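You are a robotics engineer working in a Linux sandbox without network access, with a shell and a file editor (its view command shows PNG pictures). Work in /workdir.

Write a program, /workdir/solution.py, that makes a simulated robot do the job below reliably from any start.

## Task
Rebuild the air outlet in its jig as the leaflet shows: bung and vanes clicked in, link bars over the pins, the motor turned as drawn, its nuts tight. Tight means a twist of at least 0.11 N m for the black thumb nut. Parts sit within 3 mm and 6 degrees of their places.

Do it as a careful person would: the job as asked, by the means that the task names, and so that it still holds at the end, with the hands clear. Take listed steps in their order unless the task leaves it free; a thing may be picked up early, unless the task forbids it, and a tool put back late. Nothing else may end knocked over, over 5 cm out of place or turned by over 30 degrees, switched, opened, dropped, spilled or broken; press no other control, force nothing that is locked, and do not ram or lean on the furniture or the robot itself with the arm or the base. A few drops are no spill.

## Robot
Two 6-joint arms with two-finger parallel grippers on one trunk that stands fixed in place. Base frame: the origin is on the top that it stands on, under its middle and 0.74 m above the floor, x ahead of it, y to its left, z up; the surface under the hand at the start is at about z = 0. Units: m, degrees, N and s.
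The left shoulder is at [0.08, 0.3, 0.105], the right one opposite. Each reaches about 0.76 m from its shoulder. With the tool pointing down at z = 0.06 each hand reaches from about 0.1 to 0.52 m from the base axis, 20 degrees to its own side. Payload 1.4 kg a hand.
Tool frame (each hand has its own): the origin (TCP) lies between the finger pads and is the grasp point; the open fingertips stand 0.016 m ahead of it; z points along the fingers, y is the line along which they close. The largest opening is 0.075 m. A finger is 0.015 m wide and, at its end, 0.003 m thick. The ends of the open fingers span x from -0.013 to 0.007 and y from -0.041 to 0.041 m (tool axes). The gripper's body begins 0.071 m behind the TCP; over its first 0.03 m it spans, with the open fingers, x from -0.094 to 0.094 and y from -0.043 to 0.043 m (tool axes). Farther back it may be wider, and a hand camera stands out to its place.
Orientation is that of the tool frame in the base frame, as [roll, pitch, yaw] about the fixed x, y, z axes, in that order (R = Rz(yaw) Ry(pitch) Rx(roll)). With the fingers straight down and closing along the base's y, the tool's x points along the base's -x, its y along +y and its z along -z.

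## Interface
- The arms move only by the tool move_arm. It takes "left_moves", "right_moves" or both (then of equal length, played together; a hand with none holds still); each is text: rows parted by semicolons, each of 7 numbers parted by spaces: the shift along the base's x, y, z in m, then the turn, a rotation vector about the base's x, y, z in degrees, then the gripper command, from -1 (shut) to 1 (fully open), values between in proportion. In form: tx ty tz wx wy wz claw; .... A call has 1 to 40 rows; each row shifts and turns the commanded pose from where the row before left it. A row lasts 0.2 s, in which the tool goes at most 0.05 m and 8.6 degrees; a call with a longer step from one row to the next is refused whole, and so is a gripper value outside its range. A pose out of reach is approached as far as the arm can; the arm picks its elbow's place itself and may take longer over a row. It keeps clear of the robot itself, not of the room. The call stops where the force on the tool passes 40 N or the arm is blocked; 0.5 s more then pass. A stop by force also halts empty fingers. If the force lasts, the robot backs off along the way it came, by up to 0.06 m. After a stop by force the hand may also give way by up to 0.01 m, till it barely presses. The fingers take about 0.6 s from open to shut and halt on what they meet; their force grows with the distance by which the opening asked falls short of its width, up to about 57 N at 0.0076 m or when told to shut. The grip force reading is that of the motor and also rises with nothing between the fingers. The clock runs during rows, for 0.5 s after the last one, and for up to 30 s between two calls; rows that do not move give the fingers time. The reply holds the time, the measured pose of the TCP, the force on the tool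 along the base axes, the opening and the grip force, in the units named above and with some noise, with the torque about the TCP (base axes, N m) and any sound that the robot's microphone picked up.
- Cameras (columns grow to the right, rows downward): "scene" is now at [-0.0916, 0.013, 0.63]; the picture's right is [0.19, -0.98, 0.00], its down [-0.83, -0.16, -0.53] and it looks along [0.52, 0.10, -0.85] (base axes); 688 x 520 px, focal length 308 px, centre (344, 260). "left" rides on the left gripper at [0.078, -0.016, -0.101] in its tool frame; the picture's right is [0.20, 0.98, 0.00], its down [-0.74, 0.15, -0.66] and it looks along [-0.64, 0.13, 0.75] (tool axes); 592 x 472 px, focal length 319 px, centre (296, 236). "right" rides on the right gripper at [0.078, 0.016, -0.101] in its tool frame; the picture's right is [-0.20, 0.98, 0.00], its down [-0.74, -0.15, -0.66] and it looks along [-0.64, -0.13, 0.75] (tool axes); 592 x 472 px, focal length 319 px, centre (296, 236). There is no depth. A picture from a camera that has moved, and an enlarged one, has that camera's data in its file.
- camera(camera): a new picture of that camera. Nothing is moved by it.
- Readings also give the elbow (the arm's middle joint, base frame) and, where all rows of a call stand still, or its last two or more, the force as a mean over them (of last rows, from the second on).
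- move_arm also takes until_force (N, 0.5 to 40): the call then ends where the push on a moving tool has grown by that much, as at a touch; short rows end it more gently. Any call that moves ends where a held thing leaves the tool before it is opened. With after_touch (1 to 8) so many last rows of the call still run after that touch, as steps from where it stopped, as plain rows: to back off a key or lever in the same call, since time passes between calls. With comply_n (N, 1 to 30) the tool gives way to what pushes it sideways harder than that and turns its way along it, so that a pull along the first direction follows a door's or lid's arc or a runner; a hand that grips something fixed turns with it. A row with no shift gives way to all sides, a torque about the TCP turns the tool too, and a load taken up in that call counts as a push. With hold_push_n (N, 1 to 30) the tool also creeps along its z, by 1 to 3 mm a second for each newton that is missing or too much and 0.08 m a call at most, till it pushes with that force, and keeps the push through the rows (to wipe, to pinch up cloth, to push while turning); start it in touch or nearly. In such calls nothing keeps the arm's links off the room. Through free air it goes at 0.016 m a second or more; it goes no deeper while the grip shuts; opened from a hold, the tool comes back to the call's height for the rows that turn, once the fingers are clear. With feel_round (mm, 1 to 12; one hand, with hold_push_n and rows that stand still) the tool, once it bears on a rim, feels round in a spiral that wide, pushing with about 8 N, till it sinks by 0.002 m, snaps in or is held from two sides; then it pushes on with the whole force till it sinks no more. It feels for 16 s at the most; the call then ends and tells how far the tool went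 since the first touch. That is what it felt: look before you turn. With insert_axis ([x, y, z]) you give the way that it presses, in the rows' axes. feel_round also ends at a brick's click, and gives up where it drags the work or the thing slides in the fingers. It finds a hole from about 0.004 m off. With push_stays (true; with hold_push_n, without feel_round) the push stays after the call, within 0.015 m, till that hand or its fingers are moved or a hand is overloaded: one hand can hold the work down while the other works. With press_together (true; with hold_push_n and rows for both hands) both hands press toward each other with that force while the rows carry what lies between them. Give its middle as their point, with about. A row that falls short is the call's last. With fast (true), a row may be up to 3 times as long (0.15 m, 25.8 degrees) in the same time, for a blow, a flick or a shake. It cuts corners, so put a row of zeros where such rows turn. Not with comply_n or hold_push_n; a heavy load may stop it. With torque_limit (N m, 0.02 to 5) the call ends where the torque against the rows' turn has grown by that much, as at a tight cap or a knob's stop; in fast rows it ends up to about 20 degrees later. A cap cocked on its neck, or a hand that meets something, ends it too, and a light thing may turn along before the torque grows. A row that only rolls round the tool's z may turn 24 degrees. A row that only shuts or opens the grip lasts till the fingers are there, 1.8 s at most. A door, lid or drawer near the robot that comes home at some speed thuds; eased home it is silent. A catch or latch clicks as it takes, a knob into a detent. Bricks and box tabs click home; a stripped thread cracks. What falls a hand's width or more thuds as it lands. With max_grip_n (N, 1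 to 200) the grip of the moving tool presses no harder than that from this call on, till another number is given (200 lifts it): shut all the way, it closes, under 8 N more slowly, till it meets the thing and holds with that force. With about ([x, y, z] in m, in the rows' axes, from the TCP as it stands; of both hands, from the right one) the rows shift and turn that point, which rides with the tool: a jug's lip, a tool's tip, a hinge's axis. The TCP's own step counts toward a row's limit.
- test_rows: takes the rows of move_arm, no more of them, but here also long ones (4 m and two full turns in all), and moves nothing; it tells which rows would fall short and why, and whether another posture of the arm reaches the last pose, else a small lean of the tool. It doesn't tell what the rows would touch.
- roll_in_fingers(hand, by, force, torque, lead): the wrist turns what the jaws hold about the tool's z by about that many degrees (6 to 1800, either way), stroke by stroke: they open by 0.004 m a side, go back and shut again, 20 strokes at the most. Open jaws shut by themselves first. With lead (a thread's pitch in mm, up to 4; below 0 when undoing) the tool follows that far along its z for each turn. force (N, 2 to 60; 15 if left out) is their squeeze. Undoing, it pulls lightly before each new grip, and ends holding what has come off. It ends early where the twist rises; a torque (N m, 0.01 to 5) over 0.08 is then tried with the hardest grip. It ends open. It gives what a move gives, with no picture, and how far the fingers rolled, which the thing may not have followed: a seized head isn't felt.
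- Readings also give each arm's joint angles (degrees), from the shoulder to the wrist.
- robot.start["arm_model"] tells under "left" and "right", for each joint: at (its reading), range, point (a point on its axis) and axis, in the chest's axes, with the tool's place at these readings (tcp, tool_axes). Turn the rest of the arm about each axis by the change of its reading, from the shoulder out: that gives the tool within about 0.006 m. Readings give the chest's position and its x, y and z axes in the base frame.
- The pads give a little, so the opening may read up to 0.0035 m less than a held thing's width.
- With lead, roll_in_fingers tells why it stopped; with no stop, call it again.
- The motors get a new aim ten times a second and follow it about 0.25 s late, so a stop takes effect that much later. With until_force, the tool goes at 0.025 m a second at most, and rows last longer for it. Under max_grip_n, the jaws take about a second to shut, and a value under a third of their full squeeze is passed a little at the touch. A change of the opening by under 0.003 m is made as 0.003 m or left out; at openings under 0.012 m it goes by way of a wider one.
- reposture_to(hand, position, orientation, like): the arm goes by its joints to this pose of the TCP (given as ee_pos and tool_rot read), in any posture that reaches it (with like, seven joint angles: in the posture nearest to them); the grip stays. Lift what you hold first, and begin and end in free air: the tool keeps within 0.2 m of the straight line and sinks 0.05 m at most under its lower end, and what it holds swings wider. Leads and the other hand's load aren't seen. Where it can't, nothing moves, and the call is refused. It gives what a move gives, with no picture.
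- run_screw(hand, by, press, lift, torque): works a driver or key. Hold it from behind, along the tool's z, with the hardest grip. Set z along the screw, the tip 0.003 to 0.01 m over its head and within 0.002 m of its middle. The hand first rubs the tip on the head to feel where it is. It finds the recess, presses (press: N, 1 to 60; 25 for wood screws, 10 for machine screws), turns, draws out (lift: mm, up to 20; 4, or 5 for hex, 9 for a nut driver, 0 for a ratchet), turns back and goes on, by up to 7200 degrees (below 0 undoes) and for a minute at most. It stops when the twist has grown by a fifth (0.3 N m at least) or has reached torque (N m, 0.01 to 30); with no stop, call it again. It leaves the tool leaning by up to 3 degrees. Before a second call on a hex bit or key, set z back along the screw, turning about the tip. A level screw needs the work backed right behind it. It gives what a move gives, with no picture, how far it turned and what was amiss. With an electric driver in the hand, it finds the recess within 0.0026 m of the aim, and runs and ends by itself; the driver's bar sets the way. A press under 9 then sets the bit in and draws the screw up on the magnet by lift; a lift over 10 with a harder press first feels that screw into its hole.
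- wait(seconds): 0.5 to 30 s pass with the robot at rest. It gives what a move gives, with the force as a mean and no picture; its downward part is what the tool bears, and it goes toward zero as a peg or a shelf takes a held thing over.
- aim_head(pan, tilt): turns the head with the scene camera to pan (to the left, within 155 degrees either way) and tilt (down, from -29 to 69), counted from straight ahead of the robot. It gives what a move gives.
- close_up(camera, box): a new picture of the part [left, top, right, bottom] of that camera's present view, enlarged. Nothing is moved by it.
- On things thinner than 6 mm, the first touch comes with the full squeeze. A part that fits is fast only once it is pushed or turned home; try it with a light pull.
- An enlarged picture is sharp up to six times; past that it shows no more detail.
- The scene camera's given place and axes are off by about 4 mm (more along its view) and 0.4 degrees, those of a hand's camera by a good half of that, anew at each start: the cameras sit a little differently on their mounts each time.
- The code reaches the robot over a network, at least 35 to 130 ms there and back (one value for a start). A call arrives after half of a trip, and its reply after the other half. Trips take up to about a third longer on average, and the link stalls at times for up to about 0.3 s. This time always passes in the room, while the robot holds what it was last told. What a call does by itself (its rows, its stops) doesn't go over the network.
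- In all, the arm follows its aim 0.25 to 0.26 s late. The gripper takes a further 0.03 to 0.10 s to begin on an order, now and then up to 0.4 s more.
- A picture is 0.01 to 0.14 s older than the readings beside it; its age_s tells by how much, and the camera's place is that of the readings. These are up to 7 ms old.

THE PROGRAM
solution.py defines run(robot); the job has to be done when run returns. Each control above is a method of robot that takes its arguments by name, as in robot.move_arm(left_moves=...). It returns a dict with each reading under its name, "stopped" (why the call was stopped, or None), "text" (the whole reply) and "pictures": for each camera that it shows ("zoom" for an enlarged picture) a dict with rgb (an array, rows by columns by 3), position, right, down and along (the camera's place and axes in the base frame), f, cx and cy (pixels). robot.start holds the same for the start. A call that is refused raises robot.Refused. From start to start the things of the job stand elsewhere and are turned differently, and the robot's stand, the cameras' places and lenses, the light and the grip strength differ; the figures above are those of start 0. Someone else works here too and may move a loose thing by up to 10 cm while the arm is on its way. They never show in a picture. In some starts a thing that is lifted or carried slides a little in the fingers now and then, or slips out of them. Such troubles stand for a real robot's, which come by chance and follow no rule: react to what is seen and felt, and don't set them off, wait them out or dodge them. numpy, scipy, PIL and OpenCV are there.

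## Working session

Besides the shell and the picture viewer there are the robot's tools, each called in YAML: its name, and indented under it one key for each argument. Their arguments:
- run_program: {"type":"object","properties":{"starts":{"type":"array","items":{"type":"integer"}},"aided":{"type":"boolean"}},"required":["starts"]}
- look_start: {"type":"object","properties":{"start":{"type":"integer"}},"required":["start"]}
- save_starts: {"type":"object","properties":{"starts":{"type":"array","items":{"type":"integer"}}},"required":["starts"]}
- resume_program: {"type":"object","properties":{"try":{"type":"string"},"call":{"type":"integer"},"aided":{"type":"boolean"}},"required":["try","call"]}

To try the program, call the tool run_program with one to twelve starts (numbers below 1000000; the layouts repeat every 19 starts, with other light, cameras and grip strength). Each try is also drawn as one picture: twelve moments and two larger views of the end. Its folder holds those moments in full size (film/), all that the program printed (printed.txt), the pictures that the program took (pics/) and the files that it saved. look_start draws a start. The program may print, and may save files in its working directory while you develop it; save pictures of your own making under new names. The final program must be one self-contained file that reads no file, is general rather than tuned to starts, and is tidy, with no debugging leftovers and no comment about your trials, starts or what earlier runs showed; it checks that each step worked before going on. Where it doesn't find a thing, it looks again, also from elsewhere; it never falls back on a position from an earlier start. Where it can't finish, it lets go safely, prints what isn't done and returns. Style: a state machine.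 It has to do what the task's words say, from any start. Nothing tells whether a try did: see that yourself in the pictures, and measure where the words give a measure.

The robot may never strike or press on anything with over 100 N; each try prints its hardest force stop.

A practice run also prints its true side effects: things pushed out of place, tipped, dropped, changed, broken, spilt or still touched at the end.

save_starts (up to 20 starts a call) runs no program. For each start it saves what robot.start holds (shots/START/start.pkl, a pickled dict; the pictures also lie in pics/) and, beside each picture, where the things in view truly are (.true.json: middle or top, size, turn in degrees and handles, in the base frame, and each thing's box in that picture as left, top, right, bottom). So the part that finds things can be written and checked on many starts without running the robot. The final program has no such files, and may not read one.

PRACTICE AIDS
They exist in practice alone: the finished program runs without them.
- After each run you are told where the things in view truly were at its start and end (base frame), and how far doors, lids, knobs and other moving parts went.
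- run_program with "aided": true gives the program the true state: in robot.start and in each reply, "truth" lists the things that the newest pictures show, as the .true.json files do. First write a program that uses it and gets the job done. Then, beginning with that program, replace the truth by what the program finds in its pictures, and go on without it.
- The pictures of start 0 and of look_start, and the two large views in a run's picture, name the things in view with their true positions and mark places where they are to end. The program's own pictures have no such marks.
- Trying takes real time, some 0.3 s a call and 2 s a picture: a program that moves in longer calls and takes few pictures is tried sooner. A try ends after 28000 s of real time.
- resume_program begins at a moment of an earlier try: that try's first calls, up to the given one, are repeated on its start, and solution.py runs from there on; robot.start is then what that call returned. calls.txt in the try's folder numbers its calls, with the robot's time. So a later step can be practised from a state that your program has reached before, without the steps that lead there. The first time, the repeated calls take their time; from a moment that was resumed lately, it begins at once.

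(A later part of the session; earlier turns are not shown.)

```bash
cd /workdir && ls runs/ | tail -30; ls runs/020_start6; for n in 6 7 8 9; do echo "=== $n"; cat runs/020_start$n/log.txt | cut -c1-190; done | head -230; cat tmp/truth.py
```

```text
003_start1
003_start2
003_start3
003_start4
003_start5
004_start12
005_start0
006_start3
007_start22
008_start0
009_start0
010_start0
011_start10
011_start12
012_start0
013_start0
013_start19
014_start0
014_start19
015_start19
016_start19
017_start0
017_start19
017_start4
018_start19
019_start19
020_start6
020_start7
020_start8
020_start9
calls.txt
dump.pkl
film
film.png
leaf.png
log.txt
n001.jpg
n002.jpg
n003.jpg
n004.jpg
n005.jpg
n006.jpg
n007.jpg
n008.jpg
n009.jpg
n010.jpg
n011.jpg
n012.jpg
n013.jpg
n014.jpg
n015.jpg
n016.jpg
n017.jpg
n018.jpg
n019.jpg
n020.jpg
n021.jpg
n022.jpg
n023.jpg
n024.jpg
n025.jpg
n026.jpg
n027.jpg
n028.jpg
n029.jpg
n030.jpg
n031.jpg
n032.jpg
pics
printed.txt
solution.py
world.pkl
=== 6
   0 drain bung survey t0 real0 left F[ 1.  -0.2  0.3] gap 75.0
   1   survey scene [  61.  -289.  1066.3] walls [ 800. -620.  600.] lost ['frame', 'leaflet', 'vane board', 'vane board', 'link board', 'motor board', 'link bar', 'link bar', 'motor', 'bung
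   1    fit frame OK sup 0.91 n86 col 0.69 at [319.1  -0.2  20.1] yaw 0 up 1.00 moved [ -3.3 -15.8   0.6  -0.2  -0.1   2.5] n001
   1    fit leaflet OK sup 1.00 n181 col 0.91 at [610.  -10.9 139.5] yaw 6 up 1.00 moved [ -3.9 -21.2  11.2  -0.3   1.3   3.2] n002
   2    fit vane board NO sup 0.71 n431 col 0.55 at [ 451.8 -187.6   40.9] yaw 2 up 1.00 moved [-4.7  1.2  2.9 -0.4 -0.3 -4.4] n003
   3    fit vane board OK sup 0.97 n530 col 0.58 at [430.5 141.4  38.1] yaw 7 up 1.00 moved [ -0.3  -4.9   0.1  -0.2  -0.3 -18.7] n004
   4    fit vane board NO sup 0.72 n435 col 0.55 at [ 451.8 -187.6   40.9] yaw 2 up 1.00 moved [-6.   2.7  2.9 -0.4 -0.2 -3.9] n005
   5    fit vane board NO sup 0.30 n113 col 0.53 at [336.3 403.4  36.7] yaw 10 up 1.00 moved [ 0.5  0.6 -1.3 -1.6 -0.5  1.7] n006
   6    fit vane board NO sup 0.62 n372 col 0.49 at [ 450.8 -147.5   39.9] yaw 2 up 1.00 moved [ -2.3 -38.4   1.9  -0.4  -0.2   0.4] n007
   7    fit link board NO sup 0.75 n380 col 0.90 at [347.4 399.8   3. ] yaw -169 up 1.00 moved [-3.3 -0.9 -5.5  0.   0.1  2.2] n008
   8    fit link board NO sup 0.35 n159 col 0.49 at [361.7 319.3   5.9] yaw -169 up 1.00 moved [-3.5 -8.5 -2.6 -0.3 -0.1  3.6] n009
   9    fit link board NO sup 0.31 n120 col 0.38 at [ 349.4 -376.5   10.5] yaw 0 up 1.00 moved [-1.2  2.4  2.   0.5 -0.3  0.5] n010
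  10    fit motor board NO sup 0.50 n201 col 0.80 at [352.2 400.1   5.6] yaw 11 up 1.00 moved [-1.8  1.3 -4.4 -0.3 -0.6  3.2] n011
  11    fit motor board NO sup 0.44 n138 col 0.45 at [ 344.7 -376.3   11.2] yaw 0 up 1.00 moved [-1.3  4.9  1.2 -0.5  0.1 -0.7] n012
  12    fit motor board NO sup 0.32 n144 col 0.66 at [372.8 374.7  18.2] yaw 101 up 1.00 moved [26.7 -0.8  8.2  0.4 -2.1  0.1] n013
  13    fit link bar OK sup 1.00 n172 col 0.77 at [324.7 400.5   7.6] yaw -169 up 1.00 moved [ 1.7  8.4  3.6 -1.  -0.   5.2] n014
  14    fit link bar OK sup 0.83 n149 col 0.66 at [374.4 409.8   7.7] yaw -169 up 1.00 moved [-1.9  4.7  3.7 -1.  -0.   1.2] n015
  15    fit bung OK sup 0.89 n86 col 0.98 at [ 179.9 -203.3   13. ] yaw 122 up 1.00 moved [-1.  -1.2 -0.  -0.7  0.2 -0.9] n016
  16    fit nut OK sup 1.00 n51 col 0.79 at [ 534.  -403.6    9.3] yaw 109 up -0.01 moved [ 0.4  3.9  0.7  7.2 -0.4  0. ] n017
  17    fit nut OK sup 0.87 n45 col 0.61 at [ 294.5 -443.4    9.7] yaw 104 up -0.00 moved [ 0.7  2.1  0.4  6.7 -0.  -0. ] n018
  22   survey scene [  61.  -289.  1066.3] walls [ 800. -620.  620.] lost ['vane board', 'link board', 'motor board', 'motor']
  23    fit vane board NO sup 0.70 n415 col 0.44 at [ 452.  -187.4   40.1] yaw 2 up 1.00 moved [ -1.9 -36.4   2.1  -0.3  -0.1  -1.2] n019
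  24    fit vane board NO sup 0.19 n106 col 0.53 at [331.9 398.8  41.7] yaw 11 up 1.00 moved [8.8 0.4 3.7 0.1 0.5 0.4] n020
  25    fit vane board NO sup 0.13 n66 col 0.46 at [ 369.9 -389.8   33.9] yaw -60 up 1.00 moved [ -5.4 -11.1  -4.1   0.1  -1.    3.2] n021
  26    fit link board NO sup 0.74 n345 col 0.81 at [347.5 400.    2.8] yaw -169 up 1.00 moved [ 0.2 -3.6 -5.7 -0.1  0.2  1.6] n022
  27    fit link board NO sup 0.07 n35 col 0.34 at [ 336.4 -396.6    9.9] yaw 65 up 1.00 moved [-12.7 -13.3   1.4  -0.4  -0.1  -0.3] n023
  28    fit link board NO sup 0.30 n136 col 0.45 at [ 474.4 -173.    13.5] yaw -178 up 1.00 moved [-5.1 -2.2  5.  -0.6 -0.2  2.4] n024
  29    fit motor board NO sup 0.44 n177 col 0.70 at [352.7 401.5   3.4] yaw 11 up 1.00 moved [-3.4  1.8 -6.6  0.1 -0.7 -1. ] n025
  30    fit motor board NO sup 0.45 n102 col 0.50 at [ 500.6 -155.7    9.5] yaw 92 up 1.00 moved [ 4.2 -4.1 -0.5  0.7 -0.3 -0.4] n026
  31    fit motor board NO sup 0.48 n121 col 0.46 at [ 408.6 -165.5    8.9] yaw 93 up 1.00 moved [-2.  -1.  -1.1  0.1 -2.1 -6.8] n027
  33    frame True 0.98 n220 tcp moved [-0.2  2.7 -6.7] [0.5 3.5 1.6] 
  33   survey left [116.8  45.8 267.7] walls [ 800. -620.  620.] lost ['vane board', 'link board', 'motor board', 'motor']
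  34    fit vane board OK sup 0.96 n335 col 0.64 at [ 453.9 -186.8   37.5] yaw 2 up 1.00 moved [ 0.7 -3.3 -0.5 -0.1 -0.3  2. ] n028
  35    fit link board NO sup 0.48 n164 col 0.55 at [ 353.3 -378.8    6.3] yaw -0 up 1.00 moved [ 6.5 -2.9 -2.2 -0.8  0.5 -2. ] n029
  36    fit motor board OK sup 0.96 n197 col 0.62 at [ 346.5 -376.6    9.4] yaw 0 up 1.00 moved [-25.2  -8.   -0.6  -0.5   0.1   5. ] n030
  37    fit motor OK sup 0.67 n50 col 0.73 at [284.7  12.6  10.9] yaw -90 up 1.00 moved [-2.5  5.5 -0.1  0.7 -0.2 -1.2] n031
  39    frame True 1.00 n142 tcp moved [ 2.6 -3.1  3.8] [-0.4 -0.3  0.2] 
  39   survey left [310.8 276.6 237.8] walls [ 800. -620.  620.] lost ['link board']
  41    frame True 1.00 n100 tcp moved [ 0.8 -2.8  0.8] [-0.6 -0.4  0.2] 
  41   survey left [207.7 247.6 229.2] walls [ 800. -620.  620.] lost ['link board']
  43    frame True 0.99 n196 tcp moved [-0.3 -0.6 -0.1] [-0.   0.  -0.2] 
  43   survey left [103.9 259.2 269. ] walls [ 800. -620.  620.] lost ['link board']
  44    fit link board OK sup 0.85 n351 col 0.67 at [348.6 397.3   6.5] yaw 11 up 1.00 moved [-2.7  1.6 -2.   0.  -1.3  5. ] n032
  47    frame True 0.98 n245 tcp moved [  4.7 -11.6  -5.5] [-2.2  0.8  0.2] 
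  47   survey right [114.9 -60.1 264.7] walls [ 800. -620.  620.] lost []
  49    frame True 1.00 n175 tcp moved [2.4 3.9 3.2] [ 0.3 -0.3 -0.2] 
  49   survey right [ 312.  -284.4  237.7] walls [ 800. -620.  620.] lost []
  51    frame True 1.00 n158 tcp moved [0.8 0.3 0.2] [ 0.3 -0.3 -0.3] 
  51   survey right [ 214.8 -256.4  231.2] walls [ 800. -620.  620.] lost []
  53    frame True 0.99 n185 tcp moved [-0.3  0.1  0.3] [-0.   0.   0.2] 
  53   survey right [ 105.3 -269.3  269.5] walls [ 800. -620.  620.] lost []
  53 WORLD frame (array([319.3,  -0. ,  19.5]), 0)
  53 WORLD leaflet (array([615.6,  -8.1, 130.1]), 6)
  53 WORLD vane board (array([430.5, 141.5,  38. ]), 7)
  53 WORLD vane board (array([ 453.2, -186.4,   38. ]), 2)
  53 WORLD link board (array([346.7, 396.3,   8.5]), 11)
  53 WORLD motor board (array([ 346. , -375.6,   10. ]), 0)
  53 WORLD link bar (array([325.5, 402.8,   4. ]), -169)
  53 WORLD link bar (array([375.5, 412.2,   4. ]), -169)
  53 WORLD motor (array([270.9,  15.3,  32. ]), -90)
  53 WORLD bung (array([ 179.9, -203.3,   13. ]), 15)
  53 WORLD nut (array([ 534.2, -403.6,    9. ]), 116)
  53 WORLD nut (array([ 294.6, -443.5,    9. ]), 77)
=== 7
   0 drain bung survey t0 real0 left F[-0.6  0.1  0.3] gap 75.0
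   1   survey scene [  11.8 -116.3 1086.3] walls [ 780. -600.  620.] lost ['frame', 'leaflet', 'vane board', 'vane board', 'link board', 'motor board', 'link bar', 'link bar', 'motor', 'bung
   1    fit frame OK sup 1.00 n124 col 0.88 at [312.6   6.8  19.6] yaw -0 up 1.00 moved [ 4.3 -2.9  0.1 -0.  -0.2  0.5] n001
   1    fit leaflet OK sup 1.00 n137 col 0.90 at [620.6 -68.7 134.1] yaw 3 up 1.00 moved [ -5.2 -28.4   6.2  -0.    1.6  -1. ] n002
   2    fit vane board OK sup 0.91 n532 col 0.75 at [421.  163.4  35.2] yaw 10 up 1.00 moved [ 1.9 -0.  -2.8  0.1  0.1 -1.5] n003
   3    fit vane board OK sup 0.88 n536 col 0.73 at [460.8 -92.7  34.4] yaw -15 up 1.00 moved [ 2.2  3.6 -3.6 -0.   0.2 -1.5] n004
   4    fit link board NO sup 0.76 n423 col 0.84 at [321.3 349.4   1.5] yaw 177 up 1.00 moved [-3.5 -3.4 -7.  -0.4 -0.2 -0.6] n005
   5    fit link board NO sup 0.35 n146 col 0.63 at [335.8 320.6   9.5] yaw 87 up 1.00 moved [ 38.3 -40.5   1.    0.5  -0.7   0.6] n006
   6    fit motor board NO sup 0.47 n191 col 0.69 at [344.4 326.7   6.8] yaw -93 up 1.00 moved [-2.2  3.8 -3.2  0.1  0.4 -0.9] n007
   7    fit motor board NO sup 0.22 n47 col 0.58 at [290.1 287.8  11.3] yaw 87 up 1.00 moved [16.   1.6  1.3 -0.2 -0.1  1.9] n008
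   8    fit link bar OK sup 1.00 n196 col 0.69 at [297.8 353.1   8.6] yaw -3 up 1.00 moved [ -4.8 -12.4   4.6   1.2   0.2   0.8] n009
   9    fit link bar OK sup 0.99 n194 col 0.69 at [348.1 350.3   8.8] yaw -3 up 1.00 moved [ -4.1 -10.3   4.8   1.2   0.1   0.2] n010
  10    fit motor OK sup 0.80 n208 col 0.98 at [ 121.3 -448.8    7.1] yaw 88 up 1.00 moved [-4.1  0.3 -3.8  0.1  0.5 -1.2] n011
  11    fit bung NO sup 0.71 n62 col 0.98 at [ 496.8 -242.2   13. ] yaw -79 up 1.00 moved [-0.5 -0.3 -0.  -0.1 -0.3  1.6] n012
  12    fit nut OK sup 0.98 n47 col 0.62 at [ 462.9 -289.1    5.5] yaw -145 up 0.00 moved [ -3.5 -13.4  12.2   0.9   0.2  -0. ] n013
  17   survey scene [  11.8 -116.3 1086.3] walls [ 780. -600.  620.] lost ['link board', 'motor board', 'bung', 'nut']
  18    fit link board OK sup 0.81 n431 col 0.86 at [321.4 349.6   1.1] yaw -3 up 1.00 moved [ 1.8  1.8 -7.4  0.5  0.1  0.3] n014
  19    fit motor board NO sup 0.21 n88 col 0.29 at [ 357.1 -346.2   10.2] yaw 92 up 1.00 moved [ 0.3  6.1  0.2 -0.6 -1.  -3.1] n015
  20    fit motor board NO sup 0.19 n58 col 0.31 at [ 269.4 -342.7    7.9] yaw 109 up 1.00 moved [22.1 -0.2 -2.1 -0.2  0.7  1.5] n016
  21    fit motor board NO sup 0.26 n79 col 0.25 at [ 336.7 -286.1    6.2] yaw -180 up 1.00 moved [-0.1 14.5 -3.8 -0.4 -0.2 -1.3] n017
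  22    fit bung OK sup 0.92 n85 col 0.98 at [ 497.1 -242.3   12.5] yaw -109 up 1.00 moved [-1.2 -1.4 -0.5 -0.2 -0.1  0.2] n018
  24    frame True 1.00 n192 tcp moved [-5.6 -6.8  4.4] [ 0.3 -2.7 -3.7] 
  24   survey left [101.1  46.6 267.7] walls [ 780. -600.  620.] lost ['motor board', 'nut']
  25    fit motor board NO sup 0.75 n267 col 0.78 at [ 338.  -370.6    7.4] yaw -0 up 1.00 moved [  1.  -10.3  -2.6  -0.1   0.5   0.1] n019
  26    fit motor board NO sup 0.14 n32 col 0.70 at [ 305.9 -333.2   15.8] yaw -104 up 1.00 moved [-8.3 39.3  5.8 -1.   0.1  2.1] n020
  27    fit nut OK sup 0.91 n104 col 0.78 at [ 260.  -261.5   10. ] yaw 41 up -0.02 moved [ 1.3  7.4  0.5  6.5 -1.2  0.1] n021
  29    frame True 1.00 n152 tcp moved [-3.3  7.1 -3.4] [-0.2 -0.3 -0.2] 
  29   survey left [297.1 290.3 235.4] walls [ 780. -600.  620.] lost ['motor board']
  30    fit motor board NO sup 0.71 n32 col 0.46 at [ 291.6 -364.3   10.8] yaw -177 up 1.00 moved [-0.   0.2  0.8 -0.1  0.2 -1.6] n022
  31    fit motor board NO sup 0.68 n35 col 0.42 at [ 364.4 -339.9   11.3] yaw 93 up 1.00 moved [-1.   7.4  1.3 -0.2 -0.1 -0.9] n023
  33    frame True 1.00 n97 tcp moved [-1.1 -3.  -0. ] [-0.8 -0.2  0.1] 
  33   survey left [187.4 250.5 231.7] walls [ 780. -600.  620.] lost ['motor board']
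  34    fit motor board NO sup 0.72 n111 col 0.60 at [ 340.2 -380.1    4.5] yaw 179 up 1.00 moved [-0.7 18.1 -5.5  0.3 -0.2 -6.1] n024
  35    fit motor board NO sup 0.51 n37 col 0.47 at [ 428.8 -348.5   12.6] yaw 90 up 1.00 moved [-0.7 10.8  2.6  0.1  2.2  5. ] n025
  37    frame True 0.96 n186 tcp moved [ 1.4 -0.8  0.6] [-0.1 -0.1  0.1] 
  37   survey left [ 80.6 258.1 270.1] walls [ 780. -600.  620.] lost ['motor board']
  38    fit motor board NO sup 0.72 n202 col 0.66 at [ 336.  -367.8    8.5] yaw -0 up 1.00 moved [-19.4  -6.   -1.5   0.6   0.    3.2] n026
  39    fit motor board NO sup 0.39 n83 col 0.60 at [ 312.6 -342.7   20.6] yaw 18 up 1.00 moved [-23.1 -17.3  10.6  -0.5  -0.8 -17.9] n027
  42    frame True 0.97 n241 tcp moved [-2.4 -1.1  0.3] [-0.1 -0.8 -2.5] 
  42   survey right [106.2 -43.7 267. ] walls [ 780. -600.  620.] lost ['motor board']
  44    frame True 0.87 n148 tcp moved [ 2.3  5.2 -1.2] [-0.7  0.3  0.2] 
  44   survey right [ 314.4 -256.2  232.6] walls [ 780. -600.  620.] lost ['motor board']
  45    fit motor board NO sup 0.00 n0 col 0.38 at [ 323.  -382.9    9.8] yaw -50 up 1.00 moved [ -0.5 -13.4  -0.2  -0.1   0.    3.7] n028
  47    frame True 1.00 n113 tcp moved [-1.5 -0.5 -0.3] [ 0.4  0.1 -0.3] 
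  47   survey right [ 197.3 -248.3  229.4] walls [ 780. -600.  620.] lost ['motor board']
  49    frame True 0.98 n187 tcp moved [-1.2 -0.1 -0.7] [-0.3  0.1  0.2] 
  49   survey right [  90.7 -260.8  270.3] walls [ 780. -600.  620.] lost ['motor board']
  50    fit motor board NO sup 0.72 n325 col 0.77 at [ 344.5 -369.5    0.1] yaw -0 up 1.00 moved [ 5.9 -2.8 -9.9 -0.4 -1.5 -2.8] n029
  51    fit motor board NO sup 0.29 n79 col 0.57 at [ 281.3 -347.7   13.5] yaw -90 up 1.00 moved [ 2.2 21.6  3.5  0.3 -3.7 -3.3] n030
  52    fit motor board NO sup 0.41 n86 col 0.52 at [ 337.8 -441.7    6.9] yaw 179 up 1.00 moved [-22.4  10.   -3.1   1.1   0.3  15.5] n031
  54    frame False 0.00 n0 tcp moved [0. 0. 0.] [0. 0. 0.] n032
  54   survey right [ 315.4 -276.1  236.5] walls [ 780. -600.  620.] lost ['motor board']
  55    fit motor board NO sup 0.69 n127 col 0.77 at [ 338.1 -369.4    9.4] yaw 180 up 1.00 moved [-1.4 -0.5 -0.6  0.2 -0.3 -0. ] n033
  56    fit motor board NO sup 0.63 n54 col 0.61 at [ 338.3 -335.9    9.1] yaw 180 up 1.00 moved [-3.1 27.8 -0.9  0.2  0.  -8.5] n034
  57    fit motor board NO sup 0.42 n85 col 0.73 at [ 357.4 -392.5    5.6] yaw 89 up 1.00 moved [32.9  6.  -4.4  0.4 -0.2  3.8] n035
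  60    frame False 0.00 n0 tcp moved [0. 0. 0.] [0. 0. 0.] n036
  60   survey left [376.9 288.1 238.8] walls [ 780. -600.  620.] lost ['motor board']
  62    frame False 0.00 n0 tcp moved [0. 0. 0.] [0. 0. 0.] n037
  62   survey left [ 17.3 442.1 230.7] walls [ 780. -600.  620.] lost ['motor board']
  64    frame False 0.00 n0 tcp moved [0. 0. 0.] [0. 0. 0.] n038
  64   survey left [349.5 359.1 271.9] walls [ 780. -600.  620.] lost ['motor board']
  67    frame False 0.00 n0 tcp moved [0. 0. 0.] [0. 0. 0.] n039
  67   survey right [ 359.4 -364.9  272.6] walls [ 780. -600.  620.] lost ['motor board']
  69    frame False 0.00 n0 tcp moved [0. 0. 0.] [0. 0. 0.] n040
  69   survey right [  31.1 -442.9  229.6] walls [ 780. -600.  620.] lost ['motor board']
  70    fit motor board NO sup 0.19 n17 col 0.47 at [ 278.9 -354.6    9.2] yaw 48 up 1.00 moved [-0.4 -3.1 -0.8 -0.1 -0.1 -0.7] n041
  71    fit motor board OK sup 1.00 n103 col 0.48 at [ 363.7 -388.7    7.4] yaw 90 up 1.00 moved [-0.9 -5.6 -2.6 -1.1  0.  -1.4] n042
  71 WORLD frame (array([312.6,   6.8,  19.5]), 0)
  71 WORLD leaflet (array([623.2, -68.5, 130.1]), 3)
  71 WORLD vane board (array([419.9, 162.7,  38. ]), 10)
  71 WORLD vane board (array([459.2, -92.8,  38. ]), -15)
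  71 WORLD link board (array([319.3, 346.4,   8.5]), -3)
  71 WORLD motor board (array([ 359.8, -389.3,   10. ]), 90)
  71 WORLD link bar (array([299. , 355.1,   4. ]), -3)
  71 WORLD link bar (array([349.6, 352.3,   4. ]), -3)
  71 WORLD motor (array([ 120.9, -447.6,   11. ]), 88)
  71 WORLD bung (array([ 496.8, -242.2,   13. ]), 178)
  71 WORLD nut (array([ 461.4, -288.5,    9. ]), -142)
  71 WORLD nut (array([ 260.6, -262.7,    9. ]), 49)
=== 8
   0 drain bung survey t0 real0 left F[0.7 0.2 0.3] gap 75.0
   1   survey scene [  20.1  237.6 1059.2] walls [ 780. -620.  620.] lost ['frame', 'leaflet', 'vane board', 'vane board', 'link board', 'motor board', 'link bar', 'link bar', 'motor', 'bung
   1    fit frame OK sup 0.99 n110 col 0.78 at [315.8  -2.4  19.2] yaw -0 up 1.00 moved [ 2.7  0.1 -0.3 -0.  -0.1  0.3] n001
   1    fit leaflet OK sup 1.00 n133 col 0.91 at [641.   -2.5 133.7] yaw 3 up 1.00 moved [-10.7  21.4   5.3   0.1   1.2  -1.1] n002
   2    fit vane board NO sup 0.74 n464 col 0.55 at [492.7 191.5  32.9] yaw 5 up 1.00 moved [-1.6 -2.3 -5.1 -0.2 -0.1  1.4] n003
   3    fit vane board OK sup 0.96 n543 col 0.65 at [465.5 -97.2  33.2] yaw 24 up 1.00 moved [ 0.7  1.3 -4.7 -0.4  0.   1.6] n004
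   4    fit vane board NO sup 0.74 n463 col 0.54 at [492.7 191.5  33. ] yaw 5 up 1.00 moved [-1.6 -0.9 -5.  -0.2 -0.   2.4] n005
   5    fit vane board NO sup 0.07 n33 col 0.57 at [ 329.  -381.    37.5] yaw -31 up 1.00 moved [-4.3  9.1 -0.5  0.1  0.3 -0.9] n006
   6    fit vane board NO sup 0.18 n110 col 0.34 at [288.9 400.5  36.7] yaw 68 up 1.00 moved [-5.2 -1.2 -1.3 -1.9 -0.6  8.4] n007
   7    fit link board NO sup 0.60 n314 col 0.74 at [256.4 408.7  -1.1] yaw 159 up 1.00 moved [-1.6 -2.6 -9.6  0.2  0.8 -2.1] n008
   8    fit link board NO sup 0.34 n182 col 0.76 at [ 333.1 -379.     6.1] yaw 180 up 1.00 moved [12.2  4.2 -2.4 -0.   0.4 -4.2] n009
   9    fit link board NO sup 0.33 n135 col 0.32 at [518.1 174.2  10.8] yaw -1 up 1.00 moved [ 1.1 -7.4  2.3 -0.  -0.4 -2.6] n010
  10    fit motor board NO sup 0.64 n216 col 0.99 at [ 338.9 -381.2    3.7] yaw 179 up 1.00 moved [-0.3  0.7 -6.3  0.3 -0.  -1.2] n011
  11    fit motor board NO sup 0.36 n147 col 0.63 at [286.7 418.4   3.7] yaw -112 up 1.00 moved [-4.1  3.7 -6.3  1.5 -2.7 -0.4] n012
  12    fit motor board NO sup 0.53 n129 col 0.49 at [540.8 165.6   8.4] yaw 95 up 1.00 moved [-3.7 -3.5 -1.6 -1.9 -0.2 -1.4] n013
  13    fit link bar OK sup 0.99 n186 col 0.89 at [233.8 418.4   8.3] yaw 159 up 1.00 moved [ 1.7  4.6  4.3 -1.   2.8 -4.5] n014
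  14    fit link bar NO sup 0.37 n80 col 0.53 at [281.9 401.1   4.9] yaw 159 up 1.00 moved [-0.7 -8.   0.9 -0.3  1.7 -3.6] n015
  15    fit bung OK sup 0.90 n63 col 0.99 at [ 411.6 -225.6   12.4] yaw -137 up 1.00 moved [-1.3 -0.6 -0.6  0.4 -0.2  6.8] n016
  16    fit nut OK sup 0.97 n40 col 0.68 at [ 461.9 -303.6    6.6] yaw -158 up 0.00 moved [ -2.4  -3.1  -4.1 -11.9   0.1   0. ] n017
  21   survey scene [  20.1  237.6 1059.2] walls [ 780. -620.  620.] lost ['vane board', 'link board', 'motor board', 'link bar', 'motor', 'nut']
  22    fit vane board NO sup 0.74 n459 col 0.55 at [492.8 191.5  32.7] yaw 5 up 1.00 moved [ 2.5 -3.3 -5.3 -0.3  0.  -1.8] n018
  23    fit vane board NO sup 0.10 n75 col 0.53 at [ 313.6 -388.1   37.6] yaw -180 up 1.00 moved [ 4.2 -0.2 -0.4  0.8  1.4 -5.8] n019
  24    fit vane board NO sup 0.19 n112 col 0.42 at [302.6 435.7  35.2] yaw 68 up 1.00 moved [14.4  2.3 -2.8 -2.2 -0.3 10.8] n020
  25    fit link board NO sup 0.27 n136 col 0.69 at [ 334.3 -379.7    5.1] yaw -180 up 1.00 moved [ 3.7  0.8 -3.4  0.1  1.7  1.7] n021
  26    fit link board NO sup 0.51 n238 col 0.55 at [256.4 408.8  -1.2] yaw -21 up 1.00 moved [ 3.4  1.8 -9.7 -0.4 -0.7 -0.6] n022
  27    fit link board NO sup 0.14 n58 col 0.38 at [ 356.2 -444.7    9.8] yaw 29 up 1.00 moved [-11.6  -0.1   1.3   0.2   0.1  -9.9] n023
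  28    fit motor board NO sup 0.56 n201 col 0.86 at [ 338.6 -380.7    4.8] yaw -1 up 1.00 moved [ 3.2 -2.1 -5.2 -0.3 -0.  -1.1] n024
  29    fit motor board NO sup 0.49 n88 col 0.52 at [543.7 165.7   6.4] yaw 95 up 1.00 moved [26.5 -7.1 -3.6  0.2  0.3 -4.4] n025
  30    fit motor board NO sup 0.10 n23 col 0.50 at [ 359.3 -443.1   11.1] yaw -148 up 1.00 moved [ 9.3  4.6  1.1  0.5  0.2 -4.5] n026
  32    frame True 0.97 n233 tcp moved [  4.3   8.2 -10.1] [ 4.8  1.8 -1.5] 
  32   survey left [110.2  51.3 267. ] walls [ 780. -620.  620.] lost ['vane board', 'link board', 'motor board', 'link bar', 'motor', 'nut']
  33    fit vane board OK sup 0.93 n539 col 0.67 at [492.5 192.4  36.3] yaw 5 up 1.00 moved [ 7.5 -0.2 -1.7  0.   0.2 -3.3] n027
  34    fit link board NO sup 0.58 n170 col 0.52 at [ 324.4 -360.1    3.9] yaw 88 up 1.00 moved [-12.  -10.9  -4.6   1.6   1.9   4.6] n028
  35    fit link board NO sup 0.34 n78 col 0.29 at [ 311.4 -274.9    8.8] yaw 0 up 1.00 moved [14.   3.4  0.3  0.8 -0.2  0.6] n029
  36    fit motor board OK sup 0.99 n170 col 0.58 at [ 343.2 -385.2    5.5] yaw 178 up 1.00 moved [-5.  15.2 -4.5  1.4 -1.3 -0.2] n030
  37    fit motor NO sup 0.21 n68 col 0.83 at [281.2 218.8  13. ] yaw -82 up 1.00 moved [-10.8  -1.5   2.1   0.3   0.9  13.7] n031
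  38    fit motor NO sup 0.25 n61 col 0.81 at [281.9  11.   10.6] yaw -91 up 1.00 moved [-14.5   6.3  -0.3   0.8  -0.4  -2.9] n032
  39    fit motor NO sup 0.37 n73 col 0.82 at [ 279.9 -212.    11.3] yaw -91 up 1.00 moved [ 9.   2.   0.3  0.8 -0.8 -8.8] n033
  41    frame True 1.00 n165 tcp moved [ 1.7 -7.3  5. ] [-0.7 -0.2  0.1] 
  41   survey left [307.2 276.4 244.5] walls [ 780. -620.  620.] lost ['link board', 'link bar', 'motor', 'nut']
  42    fit motor NO sup 0.16 n23 col 0.81 at [286.7  -3.9  11.7] yaw -91 up 1.00 moved [ 0.8  0.7  0.7 -0.  -0.1 12.2] n034
  43    fit motor NO sup 0.11 n39 col 0.70 at [350.8 210.3   7.2] yaw 162 up 1.00 moved [ 1.5  1.1 -3.8 -0.5 -0.1  0.2] n035
  44    fit motor NO sup 0.00 n0 col 0.44 at [306.7 210.8   6.7] yaw -169 up 1.00 moved [ 13.2 -17.2  -4.3   0.2   0.1 -12.1] n036
  46    frame True 1.00 n127 tcp moved [ 2.  -1.6  0.7] [-0.4 -0.4  0.1] 
  46   survey left [216.9 251.7 237.4] walls [ 780. -620.  620.] lost ['link board', 'link bar', 'motor', 'nut']
  47    fit motor NO sup 0.75 n6 col 0.32 at [255.2  -8.5  14. ] yaw -80 up 1.00 moved [  5.7 -28.9   3.    0.2   0.1   0.8] n037
  48    fit motor NO sup 0.26 n35 col 0.51 at [285.2 209.2  12.1] yaw -115 up 1.00 moved [-21.4  -1.8   1.1   0.4  -0.3   1.4] n038
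  49    fit motor NO sup 0.33 n17 col 0.39 at [255.3   7.4   5.1] yaw -131 up 1.00 moved [  9.1 -20.8  -5.9   0.   -0.2   3.6] n039
  51    frame True 0.98 n197 tcp moved [-1.2 -0.3 -0.2] [-0.   0.2 -0.1] 
  51   survey left [104.2 257.5 274.1] walls [ 780. -620.  620.] lost ['link board', 'link bar', 'motor', 'nut']
  52    fit link board OK sup 0.85 n44 col 0.38 at [209.  359.2   8.1] yaw 69 up 1.00 moved [ 0.5  4.4 -0.4  0.  -0.1 -3.4] n040
  53    fit motor NO sup 0.32 n55 col 0.83 at [ 278.3 -205.6   12.2] yaw -93 up 1.00 moved [  7.8   0.5   1.3   0.4  -0.5 -11. ] n041
  54    fit motor OK sup 0.86 n44 col 0.86 at [353.8 209.7   9.3] yaw 180 up 1.00 moved [ 1.2  0.2 -1.7  0.3  0.1 -9.6] n042
  57    frame True 0.99 n208 tcp moved [ -0.5 -11.1  -1.6] [-1.5  0.8 -3.1] 
  57   survey right [130.9 -42.9 237.6] walls [ 780. -620.  620.] lost ['link bar', 'nut']
  59    frame True 0.91 n160 tcp moved [4.3 3.2 0.1] [-0.3 -0.3 -0. ] 
  59   survey right [ 319.4 -260.4  229.9] walls [ 780. -620.  620.] lost ['link bar', 'nut']
  61    frame True 1.00 n112 tcp moved [-1.2 -1.  -0.3] [ 0.3  0.2 -0.2] 
  61   survey right [ 201.4 -256.9  228.9] walls [ 780. -620.  620.] lost ['link bar', 'nut']
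  63    frame True 0.98 n187 tcp moved [-2.2 -0.8 -0.5] [-0.1  0.3  0.2] 
  63   survey right [  97.6 -270.5  269.7] walls [ 780. -620.  620.] lost ['link bar', 'nut']
  65    frame False 0.00 n0 tcp moved [0. 0. 0.] [0. 0. 0.] n043
  65   survey right [ 319.9 -285.9  236.5] walls [ 780. -620.  620.] lost ['link bar', 'nut']
  66    fit nut OK sup 0.81 n97 col 0.62 at [ 237.4 -403.3    8.8] yaw 24 up -0.04 moved [ 0.3  2.2  1.6  7.2 -2.1  0.1] n044
  69    frame False 0.00 n0 tcp moved [0. 0. 0.] [0. 0. 0.] n045
  69   survey left [413.7 286.7 244.8] walls [ 780. -620.  620.] lost ['link bar']
  70    fit link bar OK sup 1.00 n283 col 0.97 at [276.  398.7  20.8] yaw -21 up 1.00 moved [12.4  4.3 16.8 -0.2  0.9  0.9] n046
  70 WORLD frame (array([315.8,  -2.3,  19.5]), 0)
  70 WORLD leaflet (array([643.4,  -3.5, 130.1]), 3)
  70 WORLD vane board (array([463.5, -95.7,  38. ]), 24)
  70 WORLD vane board (array([489.8, 191.3,  38. ]), 5)
  70 WORLD link board (array([208.9, 359.1,   8.5]), 69)
  70 WORLD motor board (array([ 339.2, -377.7,   10. ]), 178)
  70 WORLD link bar (array([234.6, 419.1,   4. ]), 159)
  70 WORLD link bar (array([276.1, 398.6,  21. ]), -21)
  70 WORLD motor (array([353.8, 209.7,   9.3]), 180)
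  70 WORLD bung (array([ 411.3, -225.3,   13. ]), -74)
  70 WORLD nut (array([ 460.9, -302.4,    9. ]), -172)
  70 WORLD nut (array([ 237.4, -403.3,    9. ]), 30)
=== 9
   0 drain bung survey t0 real0 left F[-0.6 -0.3  1.2] gap 74.9
   1   survey scene [-438.2 -499.5  541.7] walls [ 780. -560.  600.] lost ['frame', 'leaflet', 'vane board', 'vane board', 'link board', 'motor board', 'link bar', 'link bar', 'motor', 'bung
   1    fit frame OK sup 1.00 n63 col 0.59 at [322.4  -5.3  19.3] yaw -1 up 1.00 moved [-4.   8.3 -0.2 -0.1 -0.1 -6.8] n001
   1    fit leaflet OK sup 0.99 n82 col 0.74 at [623.3 119.8 135.1] yaw -11 up 1.00 moved [  3.8 -13.1   4.8  -0.2  -0.1   0.7] n002
   2    fit vane board OK sup 0.92 n501 col 0.57 at [453.  138.   35.3] yaw 11 up 1.00 moved [  9.  -34.8  -2.7   0.1   0.2 -16.4] n003
from dev import *
import re
def parse(line):
    return [(m[0].strip(),np.array(eval(m[1])),float(m[2])) for m in re.findall(r'([a-z ]+) middle (\[.*?\]), turned (\S+) degrees',line)]
def true_pose(name,c,yaw,tilt=0):
    c=np.array(c,float); y=yaw*DEG
    if name=='outlet frame': return FRAMES,flat_pose(c[0],c[1],0,y+np.pi/2)
    if name=='vane board': return RACKS,flat_pose(c[0],c[1],0,y+np.pi/2)
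    if name=='link board': return RAIL_BOARDS,flat_pose(c[0],c[1],0,y+np.pi/2)
    if name=='motor board': return TRAYS,flat_pose(c[0],c[1],0,y+np.pi/2)
    if name=='link bar': return BARS,flat_pose(c[0],c[1],c[2]-.004,y+np.pi/2)
    if name=='drain bung': return BUNGS,flat_pose(c[0],c[1],c[2]-.013,0)
    if name=='swing motor': return MOTORS,flat_pose(c[0],c[1],c[2]-.011,y+np.pi/2)@shift(0,.003,0)
    if name=='black thumb nut': return NUTS,flat_pose(*c,y)@turn(EY,-90*DEG)@shift(0,0,-.0115)
    if name=='air vane': return VANES,flat_pose(c[0],c[1],c[2]-.022,y+np.pi/2)@shift(.004,0,0)
    return None,None
Y0={0:55,1:-45,2:45,3:5,4:-195,5:105,6:5,7:5,8:5,9:5,10:105,11:-45,12:-95,13:-95,14:5,15:5,16:5,17:55,18:5}
X0={1:268,5:268,11:268,16:268}
LEAF={0:(567,-29,6),1:(503,91,0),2:(497,44,-1),3:(562,-99,-7),4:(560,-100,15),5:(493,143,-2),6:(529,-20,6),7:(538,-72,3),8:(559,-6,3),9:(558,143,-10),10:(558,186,-5),11:(487,-20,-2),12:(542,-151,6),13:(539,7,4),14:(543,-29,-6),15:(536,83,9),16:(500,100,9),17:(514,61,6),18:(561,-61,7)}
def true_list(n):
    th={}
    for f in glob.glob('/workdir/shots/%d/pics/*.true.json'%n):
        for t in json.load(open(f))['things']: th[(t['name'],tuple(t['centre']))]=t
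    L=[(FRAMES,flat_pose(X0.get(n,318)*MM,Y0[n]*MM,0,0)),(LEAFLETS,flat_pose(LEAF[n][0]*MM,LEAF[n][1]*MM,0,LEAF[n][2]*DEG))]
    vs=[]
    for t in th.values():
        k,T=true_pose(t['name'],t['centre'],t['yaw'])
        if k is VANES: vs.append(T)
        elif k in (TRAYS,BUNGS,MOTORS,NUTS,BARS): L.append((k,T))
    while vs:
        g=[v for v in vs if abs(yaw_of(v)-yaw_of(vs[0]))<1e-3 and np.linalg.norm(v[:3,3]-vs[0][:3,3])<.13]; vs=[v for v in vs if not any(v is u for u in g)]
        L.append((RACKS,flat_pose(*np.mean([v[:2,3] for v in g],0),0,yaw_of(g[0]))))
    b=[T for k,T in L if k is BARS]
    if b: L.append((RAIL_BOARDS,flat_pose(*np.mean([v[:2,3] for v in b],0),0,yaw_of(b[0]))))
    return L
def fill(w,n,kinds={}):
    y0=Y0[n]*MM
    for k,T in true_list(n):
        l=[t for t in w.lost() if t.kind.name==k.name]
        if l: w.move(l[0],T)
    C=w.CELLS; w.table=(C[...,0]<.79)&(C[...,1]<max(.49,y0+.6))&(C[...,1]>min(-.51,y0-.6)); w.bare=w.table&(np.hypot(C[...,0]-.04,abs(C[...,1])-.3)>.11)&(np.hypot(C[...,0],C[...,1])>.07)
    return w
def true_world(n): return fill(World(),n)
class R:
    def __init__(s,n): s.start=pickle.load(open('/workdir/shots/%d/start.pkl'%n,'rb'))
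```

```bash
cd /workdir && cat mont.py dev.py | head -80; python3 mont.py tmp/m.png 3 1 1 runs/020_start6/n003.jpg runs/020_start6/n008.jpg runs/020_start6/n031.jpg runs/020_start7/n019.jpg runs/020_start7/n029.jpg runs/020_start8/n042.jpg runs/020_start8/n011.jpg runs/020_start8/n008.jpg runs/020_start8/n003.jpg; sed -n 1,200p runs/020_start9/log.txt | cut -c1-170
```

```text
import sys,cv2,numpy as np
def mont(files,out,cols=2,scale=1.0,gamma=1.0,label=True):
    ims=[cv2.imread(f) if isinstance(f,str) else f for f in files]
    h=max(i.shape[0] for i in ims);w=max(i.shape[1] for i in ims)
    o=[]
    for f,i in zip(files,ims):
        c=np.zeros((h,w,3),np.uint8);c[:i.shape[0],:i.shape[1]]=i
        if gamma!=1: c=(255*(c/255.)**gamma).astype(np.uint8)
        c=cv2.resize(c,None,fx=scale,fy=scale,interpolation=cv2.INTER_AREA if scale<1 else cv2.INTER_CUBIC)
        if label and isinstance(f,str): cv2.putText(c,f.split('/')[-1][:-4],(4,14),0,0.45,(0,255,255),1)
        o.append(c)
    while len(o)%cols:o.append(o[0]*0)
    cv2.imwrite(out,np.vstack([np.hstack(o[i:i+cols]) for i in range(0,len(o),cols)]))
if __name__=='__main__':
    out,cols,scale,gamma=sys.argv[1:5]
    mont(sys.argv[5:],out,int(cols),float(scale),float(gamma))
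import glob,json,pickle,os
import numpy as np, cv2
np.set_printoptions(precision=2,suppress=True,linewidth=180)
for _f in sorted(glob.glob('/workdir/src/*.py')): exec(compile(open(_f).read(),_f,'exec'),globals())
from mont import mont
def load(path):
    path=glob.glob(path if path.endswith('.png') else path+'*.png')[0]
    d=json.load(open(path[:-4]+'.json')); d['rgb']=cv2.imread(path)[:,:,::-1].copy(); p=Picture(d); p.name=path; return p
def canvas(pic,k=1,gamma=0.7):
    im=(255*(pic.rgb[:,:,::-1]/255.)**gamma).astype(np.uint8)
    return cv2.resize(im,None,fx=k,fy=k,interpolation=cv2.INTER_CUBIC) if k!=1 else np.ascontiguousarray(im)
def draw(im,pic,shape,placed,obst=None,k=1,col=(0,255,0),step=4):
    o=Outline(shape,placed,pic,obst,step=step,most=3000)
    for p,b in zip(o.pixels,o.border):
        q=np.round((p+0.5)*k-0.5).astype(int)
        if 0<=q[0]<im.shape[1] and 0<=q[1]<im.shape[0]: im[q[1]:q[1]+(2 if k>1.5 else 1),q[0]:q[0]+(2 if k>1.5 else 1)]=col if b else (0,200,255)
    return im
def onplane(pic,px,z,T=None):
    T=pic.pose if T is None else T
    d=pic.ray(px)@T[:3,:3].T
    return T[:3,3]+d*((z-T[2,3])/d[...,2])[...,None]
def grid(pic,box,k,gamma=0.6,every=20):
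    x0,y0,x1,y1=box
    im=canvas(pic,1,gamma)[y0:y1,x0:x1]; im=cv2.resize(im,None,fx=k,fy=k,interpolation=cv2.INTER_CUBIC)
    for x in range(-(-x0//every)*every,x1,every):
        X=int((x-x0+0.5)*k); cv2.putText(im,str(x),(X-10,10),0,0.35,(0,255,255),1)
        for y in range(-(-y0//every)*every,y1,every):
            Y=int((y-y0+0.5)*k); cv2.drawMarker(im,(X,Y),(0,255,255),0,5)
    for y in range(-(-y0//every)*every,y1,every): cv2.putText(im,str(y),(0,int((y-y0+0.5)*k)+4),0,0.35,(0,255,255),1)
    return im
def shapefit(fn,par,sig,groups,reach=(6,4,3,3),verbose=True):
    """groups: list of dict(pics=[..],pose=cam-from-object,doubt=..,obst=..)"""
    names=[k for k in par if sig.get(k,sig.get('*',1))>0]; p0=dict(par); par=dict(par); n=len(names)
    S=np.array([sig.get(k,sig.get('*',1)) for k in names])
    for g in groups: g.setdefault('prior',g['pose'].copy())
    for span in reach:
        cache={}
        rows=[];offs=[];strs=[]
        N=n+6*len(groups)
        for gi,g in enumerate(groups):
            a=g.get('arg',())
            if a not in cache:
                sh=fn(par,*a); cache[a]=sh,[(fn({**par,k:par[k]+0.01},*a).ends-sh.ends)/0.01 for k in names]
            sh,d=cache[a]
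            for pic in g['pics']:
                o=Outline(sh,g['pose'],pic,g.get('obst'),step=5,most=900)
                if len(o.edge)<4: continue
                p=apply(g['pose'],o.points)
                pull=np.c_[o.across,-np.sum(o.across*p[:,:2],1)/p[:,2]]*pic.f/p[:,2:]@g['pose'][:3,:3]
                A=np.zeros((len(p),N)); A[:,n+6*gi:n+6*gi+6]=np.c_[pull,np.cross(o.points,pull)]
                for j,dd in enumerate(d):
                    A[:,j]=np.sum(pull*(dd[o.edge,0]*(1-o.share[:,None])+dd[o.edge,1]*o.share[:,None]),1)
                w,s=o.search(pic,span); rows.append(A);offs.append(w);strs.append(s)
        A,offs,strs=map(np.concatenate,(rows,offs,strs))
        stiff=np.linalg.inv(__import__("scipy.linalg").linalg.block_diag(np.diag(S**2.),*[g["doubt"] for g in groups]))
        away=np.r_[[par[k]-p0[k] for k in names],np.concatenate([as_six(inv(g['prior'])@g['pose']) for g in groups])]
        move=np.zeros(N)
        for width in np.geomspace(0.6*span,max(0.7,0.15*span),10):
            miss=offs-(A@move)[:,None]; w=strs*np.exp(-0.5*(miss/width)**2); w/=w.sum(1,keepdims=True)+0.25
            tot=w.sum(1)/(2+width**2); info=A.T@(A*tot[:,None])+stiff
            move=np.linalg.solve(info,A.T@((w*offs).sum(1)/(2+width**2))-stiff@away)
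        for j,k in enumerate(names): par[k]+=move[j]
        for gi,g in enumerate(groups): g['pose']=g['pose']@offset(move[n+6*gi:n+6*gi+6])
    sd=np.sqrt(np.diag(np.linalg.inv(info)))
   0 drain bung survey t0 real0 left F[-0.6 -0.3  1.2] gap 74.9
   1   survey scene [-438.2 -499.5  541.7] walls [ 780. -560.  600.] lost ['frame', 'leaflet', 'vane board', 'vane board', 'link board', 'motor board', 'link bar', 'link 
   1    fit frame OK sup 1.00 n63 col 0.59 at [322.4  -5.3  19.3] yaw -1 up 1.00 moved [-4.   8.3 -0.2 -0.1 -0.1 -6.8] n001
   1    fit leaflet OK sup 0.99 n82 col 0.74 at [623.3 119.8 135.1] yaw -11 up 1.00 moved [  3.8 -13.1   4.8  -0.2  -0.1   0.7] n002
   2    fit vane board OK sup 0.92 n501 col 0.57 at [453.  138.   35.3] yaw 11 up 1.00 moved [  9.  -34.8  -2.7   0.1   0.2 -16.4] n003
   3    fit vane board NO sup 0.06 n39 col 0.56 at [ 347.3 -375.9   36.2] yaw 145 up 1.00 moved [  8.3 -10.6  -1.8   0.2  -0.3   0.8] n004
   4    fit vane board NO sup 0.14 n97 col 0.45 at [ 321.7 -345.1   35.6] yaw 179 up 1.00 moved [ -0.3  31.5  -2.4  -0.1   0.3 -12.6] n005
   5    fit vane board NO sup 0.23 n133 col 0.32 at [ 450.1 -145.2   32.7] yaw -162 up 1.00 moved [ -6.3 -12.2  -5.3  -1.8   0.3  -8.8] n006
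   6    fit link board NO sup 0.47 n214 col 0.86 at [375.2 389.2   8.1] yaw 10 up 1.00 moved [ 1.8 -4.8 -0.4 -0.  -0.2  1.7] n007
   7    fit link board NO sup 0.45 n235 col 0.76 at [ 333.8 -381.    10.7] yaw 179 up 1.00 moved [ 4.2 -1.4  2.2 -0.2 -0.2  0.8] n008
   8    fit motor board NO sup 0.73 n298 col 0.93 at [ 346.8 -378.9    6.4] yaw -1 up 1.00 moved [12.8  1.4 -3.6  0.1  0.1  1.7] n009
   9    fit motor board NO sup 0.41 n160 col 0.64 at [ 345.6 -333.1    7.6] yaw -180 up 1.00 moved [-12.9  39.7  -2.4  -0.6  -0.2  -2.7] n010
  10    fit link bar OK sup 1.00 n150 col 0.99 at [422.8 418.8   6. ] yaw -168 up 1.00 moved [ 4.7  3.5  2.  -1.1  0.5  4.8] n011
  11    fit link bar OK sup 1.00 n154 col 0.96 at [371.8 408.8   6.7] yaw -168 up 1.00 moved [ 0.8  7.1  2.7 -1.   0.6  3.9] n012
  12    fit motor NO sup 0.39 n49 col 0.88 at [281.6 201.   12.2] yaw -93 up 1.00 moved [  5.7   4.5   1.2   0.1   1.8 -28.8] n013
  13    fit motor NO sup 0.29 n50 col 0.84 at [279.1 -24.9  12.1] yaw -92 up 1.00 moved [  4.    4.1   1.   -0.8   1.2 -25.3] n014
  14    fit motor NO sup 0.30 n47 col 0.87 at [278.4  -0.5  12.5] yaw -85 up 1.00 moved [ 0.5  2.2  1.4 -1.  -0.1 -2.8] n015
  15    fit bung OK sup 1.00 n75 col 0.96 at [ 579.2 -270.4   12.1] yaw -106 up 1.00 moved [-1.9 -0.  -0.9  0.   0.2  1.1] n016
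  16    fit nut OK sup 0.94 n61 col 0.53 at [ 252.7 -317.7    6.1] yaw 87 up -0.00 moved [-2.9  5.2 -0.6 34.3 -0.2 -0.1] n017
  17    fit nut OK sup 0.98 n53 col 0.61 at [ 467.2 -287.1    8.6] yaw -132 up -0.01 moved [-0.3  3.9 -2.3 24.1 -0.4 -0. ] n018
  22   survey scene [-438.2 -499.5  541.7] walls [ 780. -560.  600.] lost ['vane board', 'link board', 'motor board', 'motor']
  23    fit vane board NO sup 0.14 n114 col 0.51 at [ 318.6 -368.9   37.4] yaw 179 up 1.00 moved [ 9.  -0.9 -0.6 -0.1 -1.1  4.9] n019
  24    fit vane board NO sup 0.27 n134 col 0.40 at [351.4 389.7  40.6] yaw 8 up 1.00 moved [ 8.6 -4.6  2.6 -1.2 -1.1 -0.9] n020
  25    fit link board NO sup 0.36 n207 col 0.76 at [ 333.9 -380.8   10.5] yaw 179 up 1.00 moved [ 9.4  1.7  2.   0.4 -0.1  1.6] n021
  26    fit link board NO sup 0.53 n231 col 0.85 at [373.5 387.2   9.3] yaw -170 up 1.00 moved [-1.4 -2.6  0.8  0.2  0.2  0.6] n022
  27    fit motor board NO sup 0.69 n278 col 0.94 at [ 335.1 -381.8   14.4] yaw -0 up 1.00 moved [-1.7 -6.4  4.4  0.1  0.7 -0.4] n023
  28    fit motor board NO sup 0.41 n123 col 0.64 at [378.9 396.2   6.6] yaw -167 up 1.00 moved [ 1.2 -1.3 -3.4 -1.4 -2.9 12.4] n024
  29    fit motor NO sup 0.36 n43 col 0.75 at [278.4 208.    9.5] yaw -62 up 1.00 moved [ 4.2 -0.1 -1.5 -0.1  0.2  1.1] n025
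  30    fit motor NO sup 0.33 n48 col 0.81 at [276.9 -27.7  14. ] yaw -97 up 1.00 moved [-10.2  -1.1   3.   -0.2   0.   20.6] n026
  31    fit motor NO sup 0.32 n57 col 0.86 at [277.7  -1.2  13.2] yaw -85 up 1.00 moved [  0.6   3.1   2.2  -0.9   0.2 -19.2] n027
  33    frame True 1.00 n224 tcp moved [ 8.1 -5.1 -3.4] [ 2.8 -1.3 -1.4] 
  33   survey left [117.5  41.3 263. ] walls [ 780. -620.  600.] lost ['vane board', 'link board', 'motor board', 'motor']
  34    fit vane board OK sup 0.96 n385 col 0.62 at [ 432.8 -114.3   36.2] yaw 14 up 1.00 moved [ 4.7 -7.8 -1.8 -0.1  0.1  1. ] n028
  35    fit link board NO sup 0.58 n180 col 0.52 at [ 327.2 -361.5    4.4] yaw -92 up 1.00 moved [13.  16.5 -4.1 -1.4 -1.5  1.2] n029
  36    fit motor board OK sup 1.00 n175 col 0.58 at [ 347.5 -388.5    4.5] yaw 178 up 1.00 moved [-3.6 12.  -5.5  1.2 -1.3 -4.4] n030
  37    fit motor NO sup 0.40 n71 col 0.82 at [ 285.7 -216.3    9.3] yaw -91 up 1.00 moved [  4.1   2.4  -1.7   0.8  -1.2 -15.4] n031
  38    fit motor NO sup 0.19 n49 col 0.74 at [288.   -0.1  10.4] yaw -91 up 1.00 moved [ 1.   5.5 -0.6  1.   0.   1.2] n032
  39    fit motor OK sup 0.84 n144 col 0.94 at [ 586.3 -412.6   10. ] yaw 122 up 1.00 moved [ -8.6   0.2  -1.    0.3  -0.2 -23.2] n033
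  41    frame True 1.00 n159 tcp moved [ 0.1 -6.8  1.6] [-0.1  0.1  0. ] 
  41   survey left [310.3 268.6 237.5] walls [ 780. -620.  600.] lost ['link board']
  43    frame True 1.00 n109 tcp moved [ 0.7 -0.3  0.5] [-0.3 -0.3  0.3] 
  43   survey left [213.9 242.9 231. ] walls [ 780. -620.  600.] lost ['link board']
  45    frame True 0.97 n196 tcp moved [-0.3 -0.4  0.7] [ 0.  -0.  -0.2] 
  45   survey left [108.1 252.4 269. ] walls [ 780. -620.  600.] lost ['link board']
  46    fit link board OK sup 0.83 n319 col 0.75 at [378.7 390.5   6.8] yaw 10 up 1.00 moved [ 6.7  3.6 -1.7  0.  -1.8 -0.5] n034
  49    frame True 0.97 n207 tcp moved [-2.3 -5.7  0. ] [ 1.4  0.9 -1.4] 
  49   survey right [101.5 -47.  273. ] walls [ 780. -620.  600.] lost []
  51    frame True 0.97 n181 tcp moved [ 3.3 -4.   1.1] [ 0.1 -0.5 -0. ] 
  51   survey right [ 296.7 -291.8  244.1] walls [ 780. -620.  600.] lost []
  53    frame True 1.00 n100 tcp moved [0.4 2.5 1. ] [ 0.4 -0.2 -0. ] 
  53   survey right [ 192.3 -265.6  235.6] walls [ 780. -620.  600.] lost []
  55    frame True 0.95 n189 tcp moved [1.1 0.7 0. ] [-0. -0.  0.] 
  55   survey right [  83.6 -268.2  272.2] walls [ 780. -620.  600.] lost []
  55 WORLD frame (array([322.1,  -5.4,  19.5]), -1)
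  55 WORLD leaflet (array([636.2, 127.3, 130.1]), -11)
  55 WORLD vane board (array([448.2, 134.6,  38. ]), 11)
  55 WORLD vane board (array([ 430.4, -113.1,   38. ]), 14)
  55 WORLD link board (array([376.9, 389.6,   8.5]), 10)
  55 WORLD motor board (array([ 342.6, -379.4,   10. ]), 178)
  55 WORLD link bar (array([426.1, 422.3,   4. ]), -168)
  55 WORLD link bar (array([375.8, 413.3,   4. ]), -168)
  55 WORLD motor (array([ 584.4, -410.7,   11. ]), 122)
  55 WORLD bung (array([ 577.5, -270.8,   13. ]), 68)
  55 WORLD nut (array([ 248.9, -318.7,    9. ]), 86)
  55 WORLD nut (array([ 466.6, -287.3,    9. ]), -122)
```

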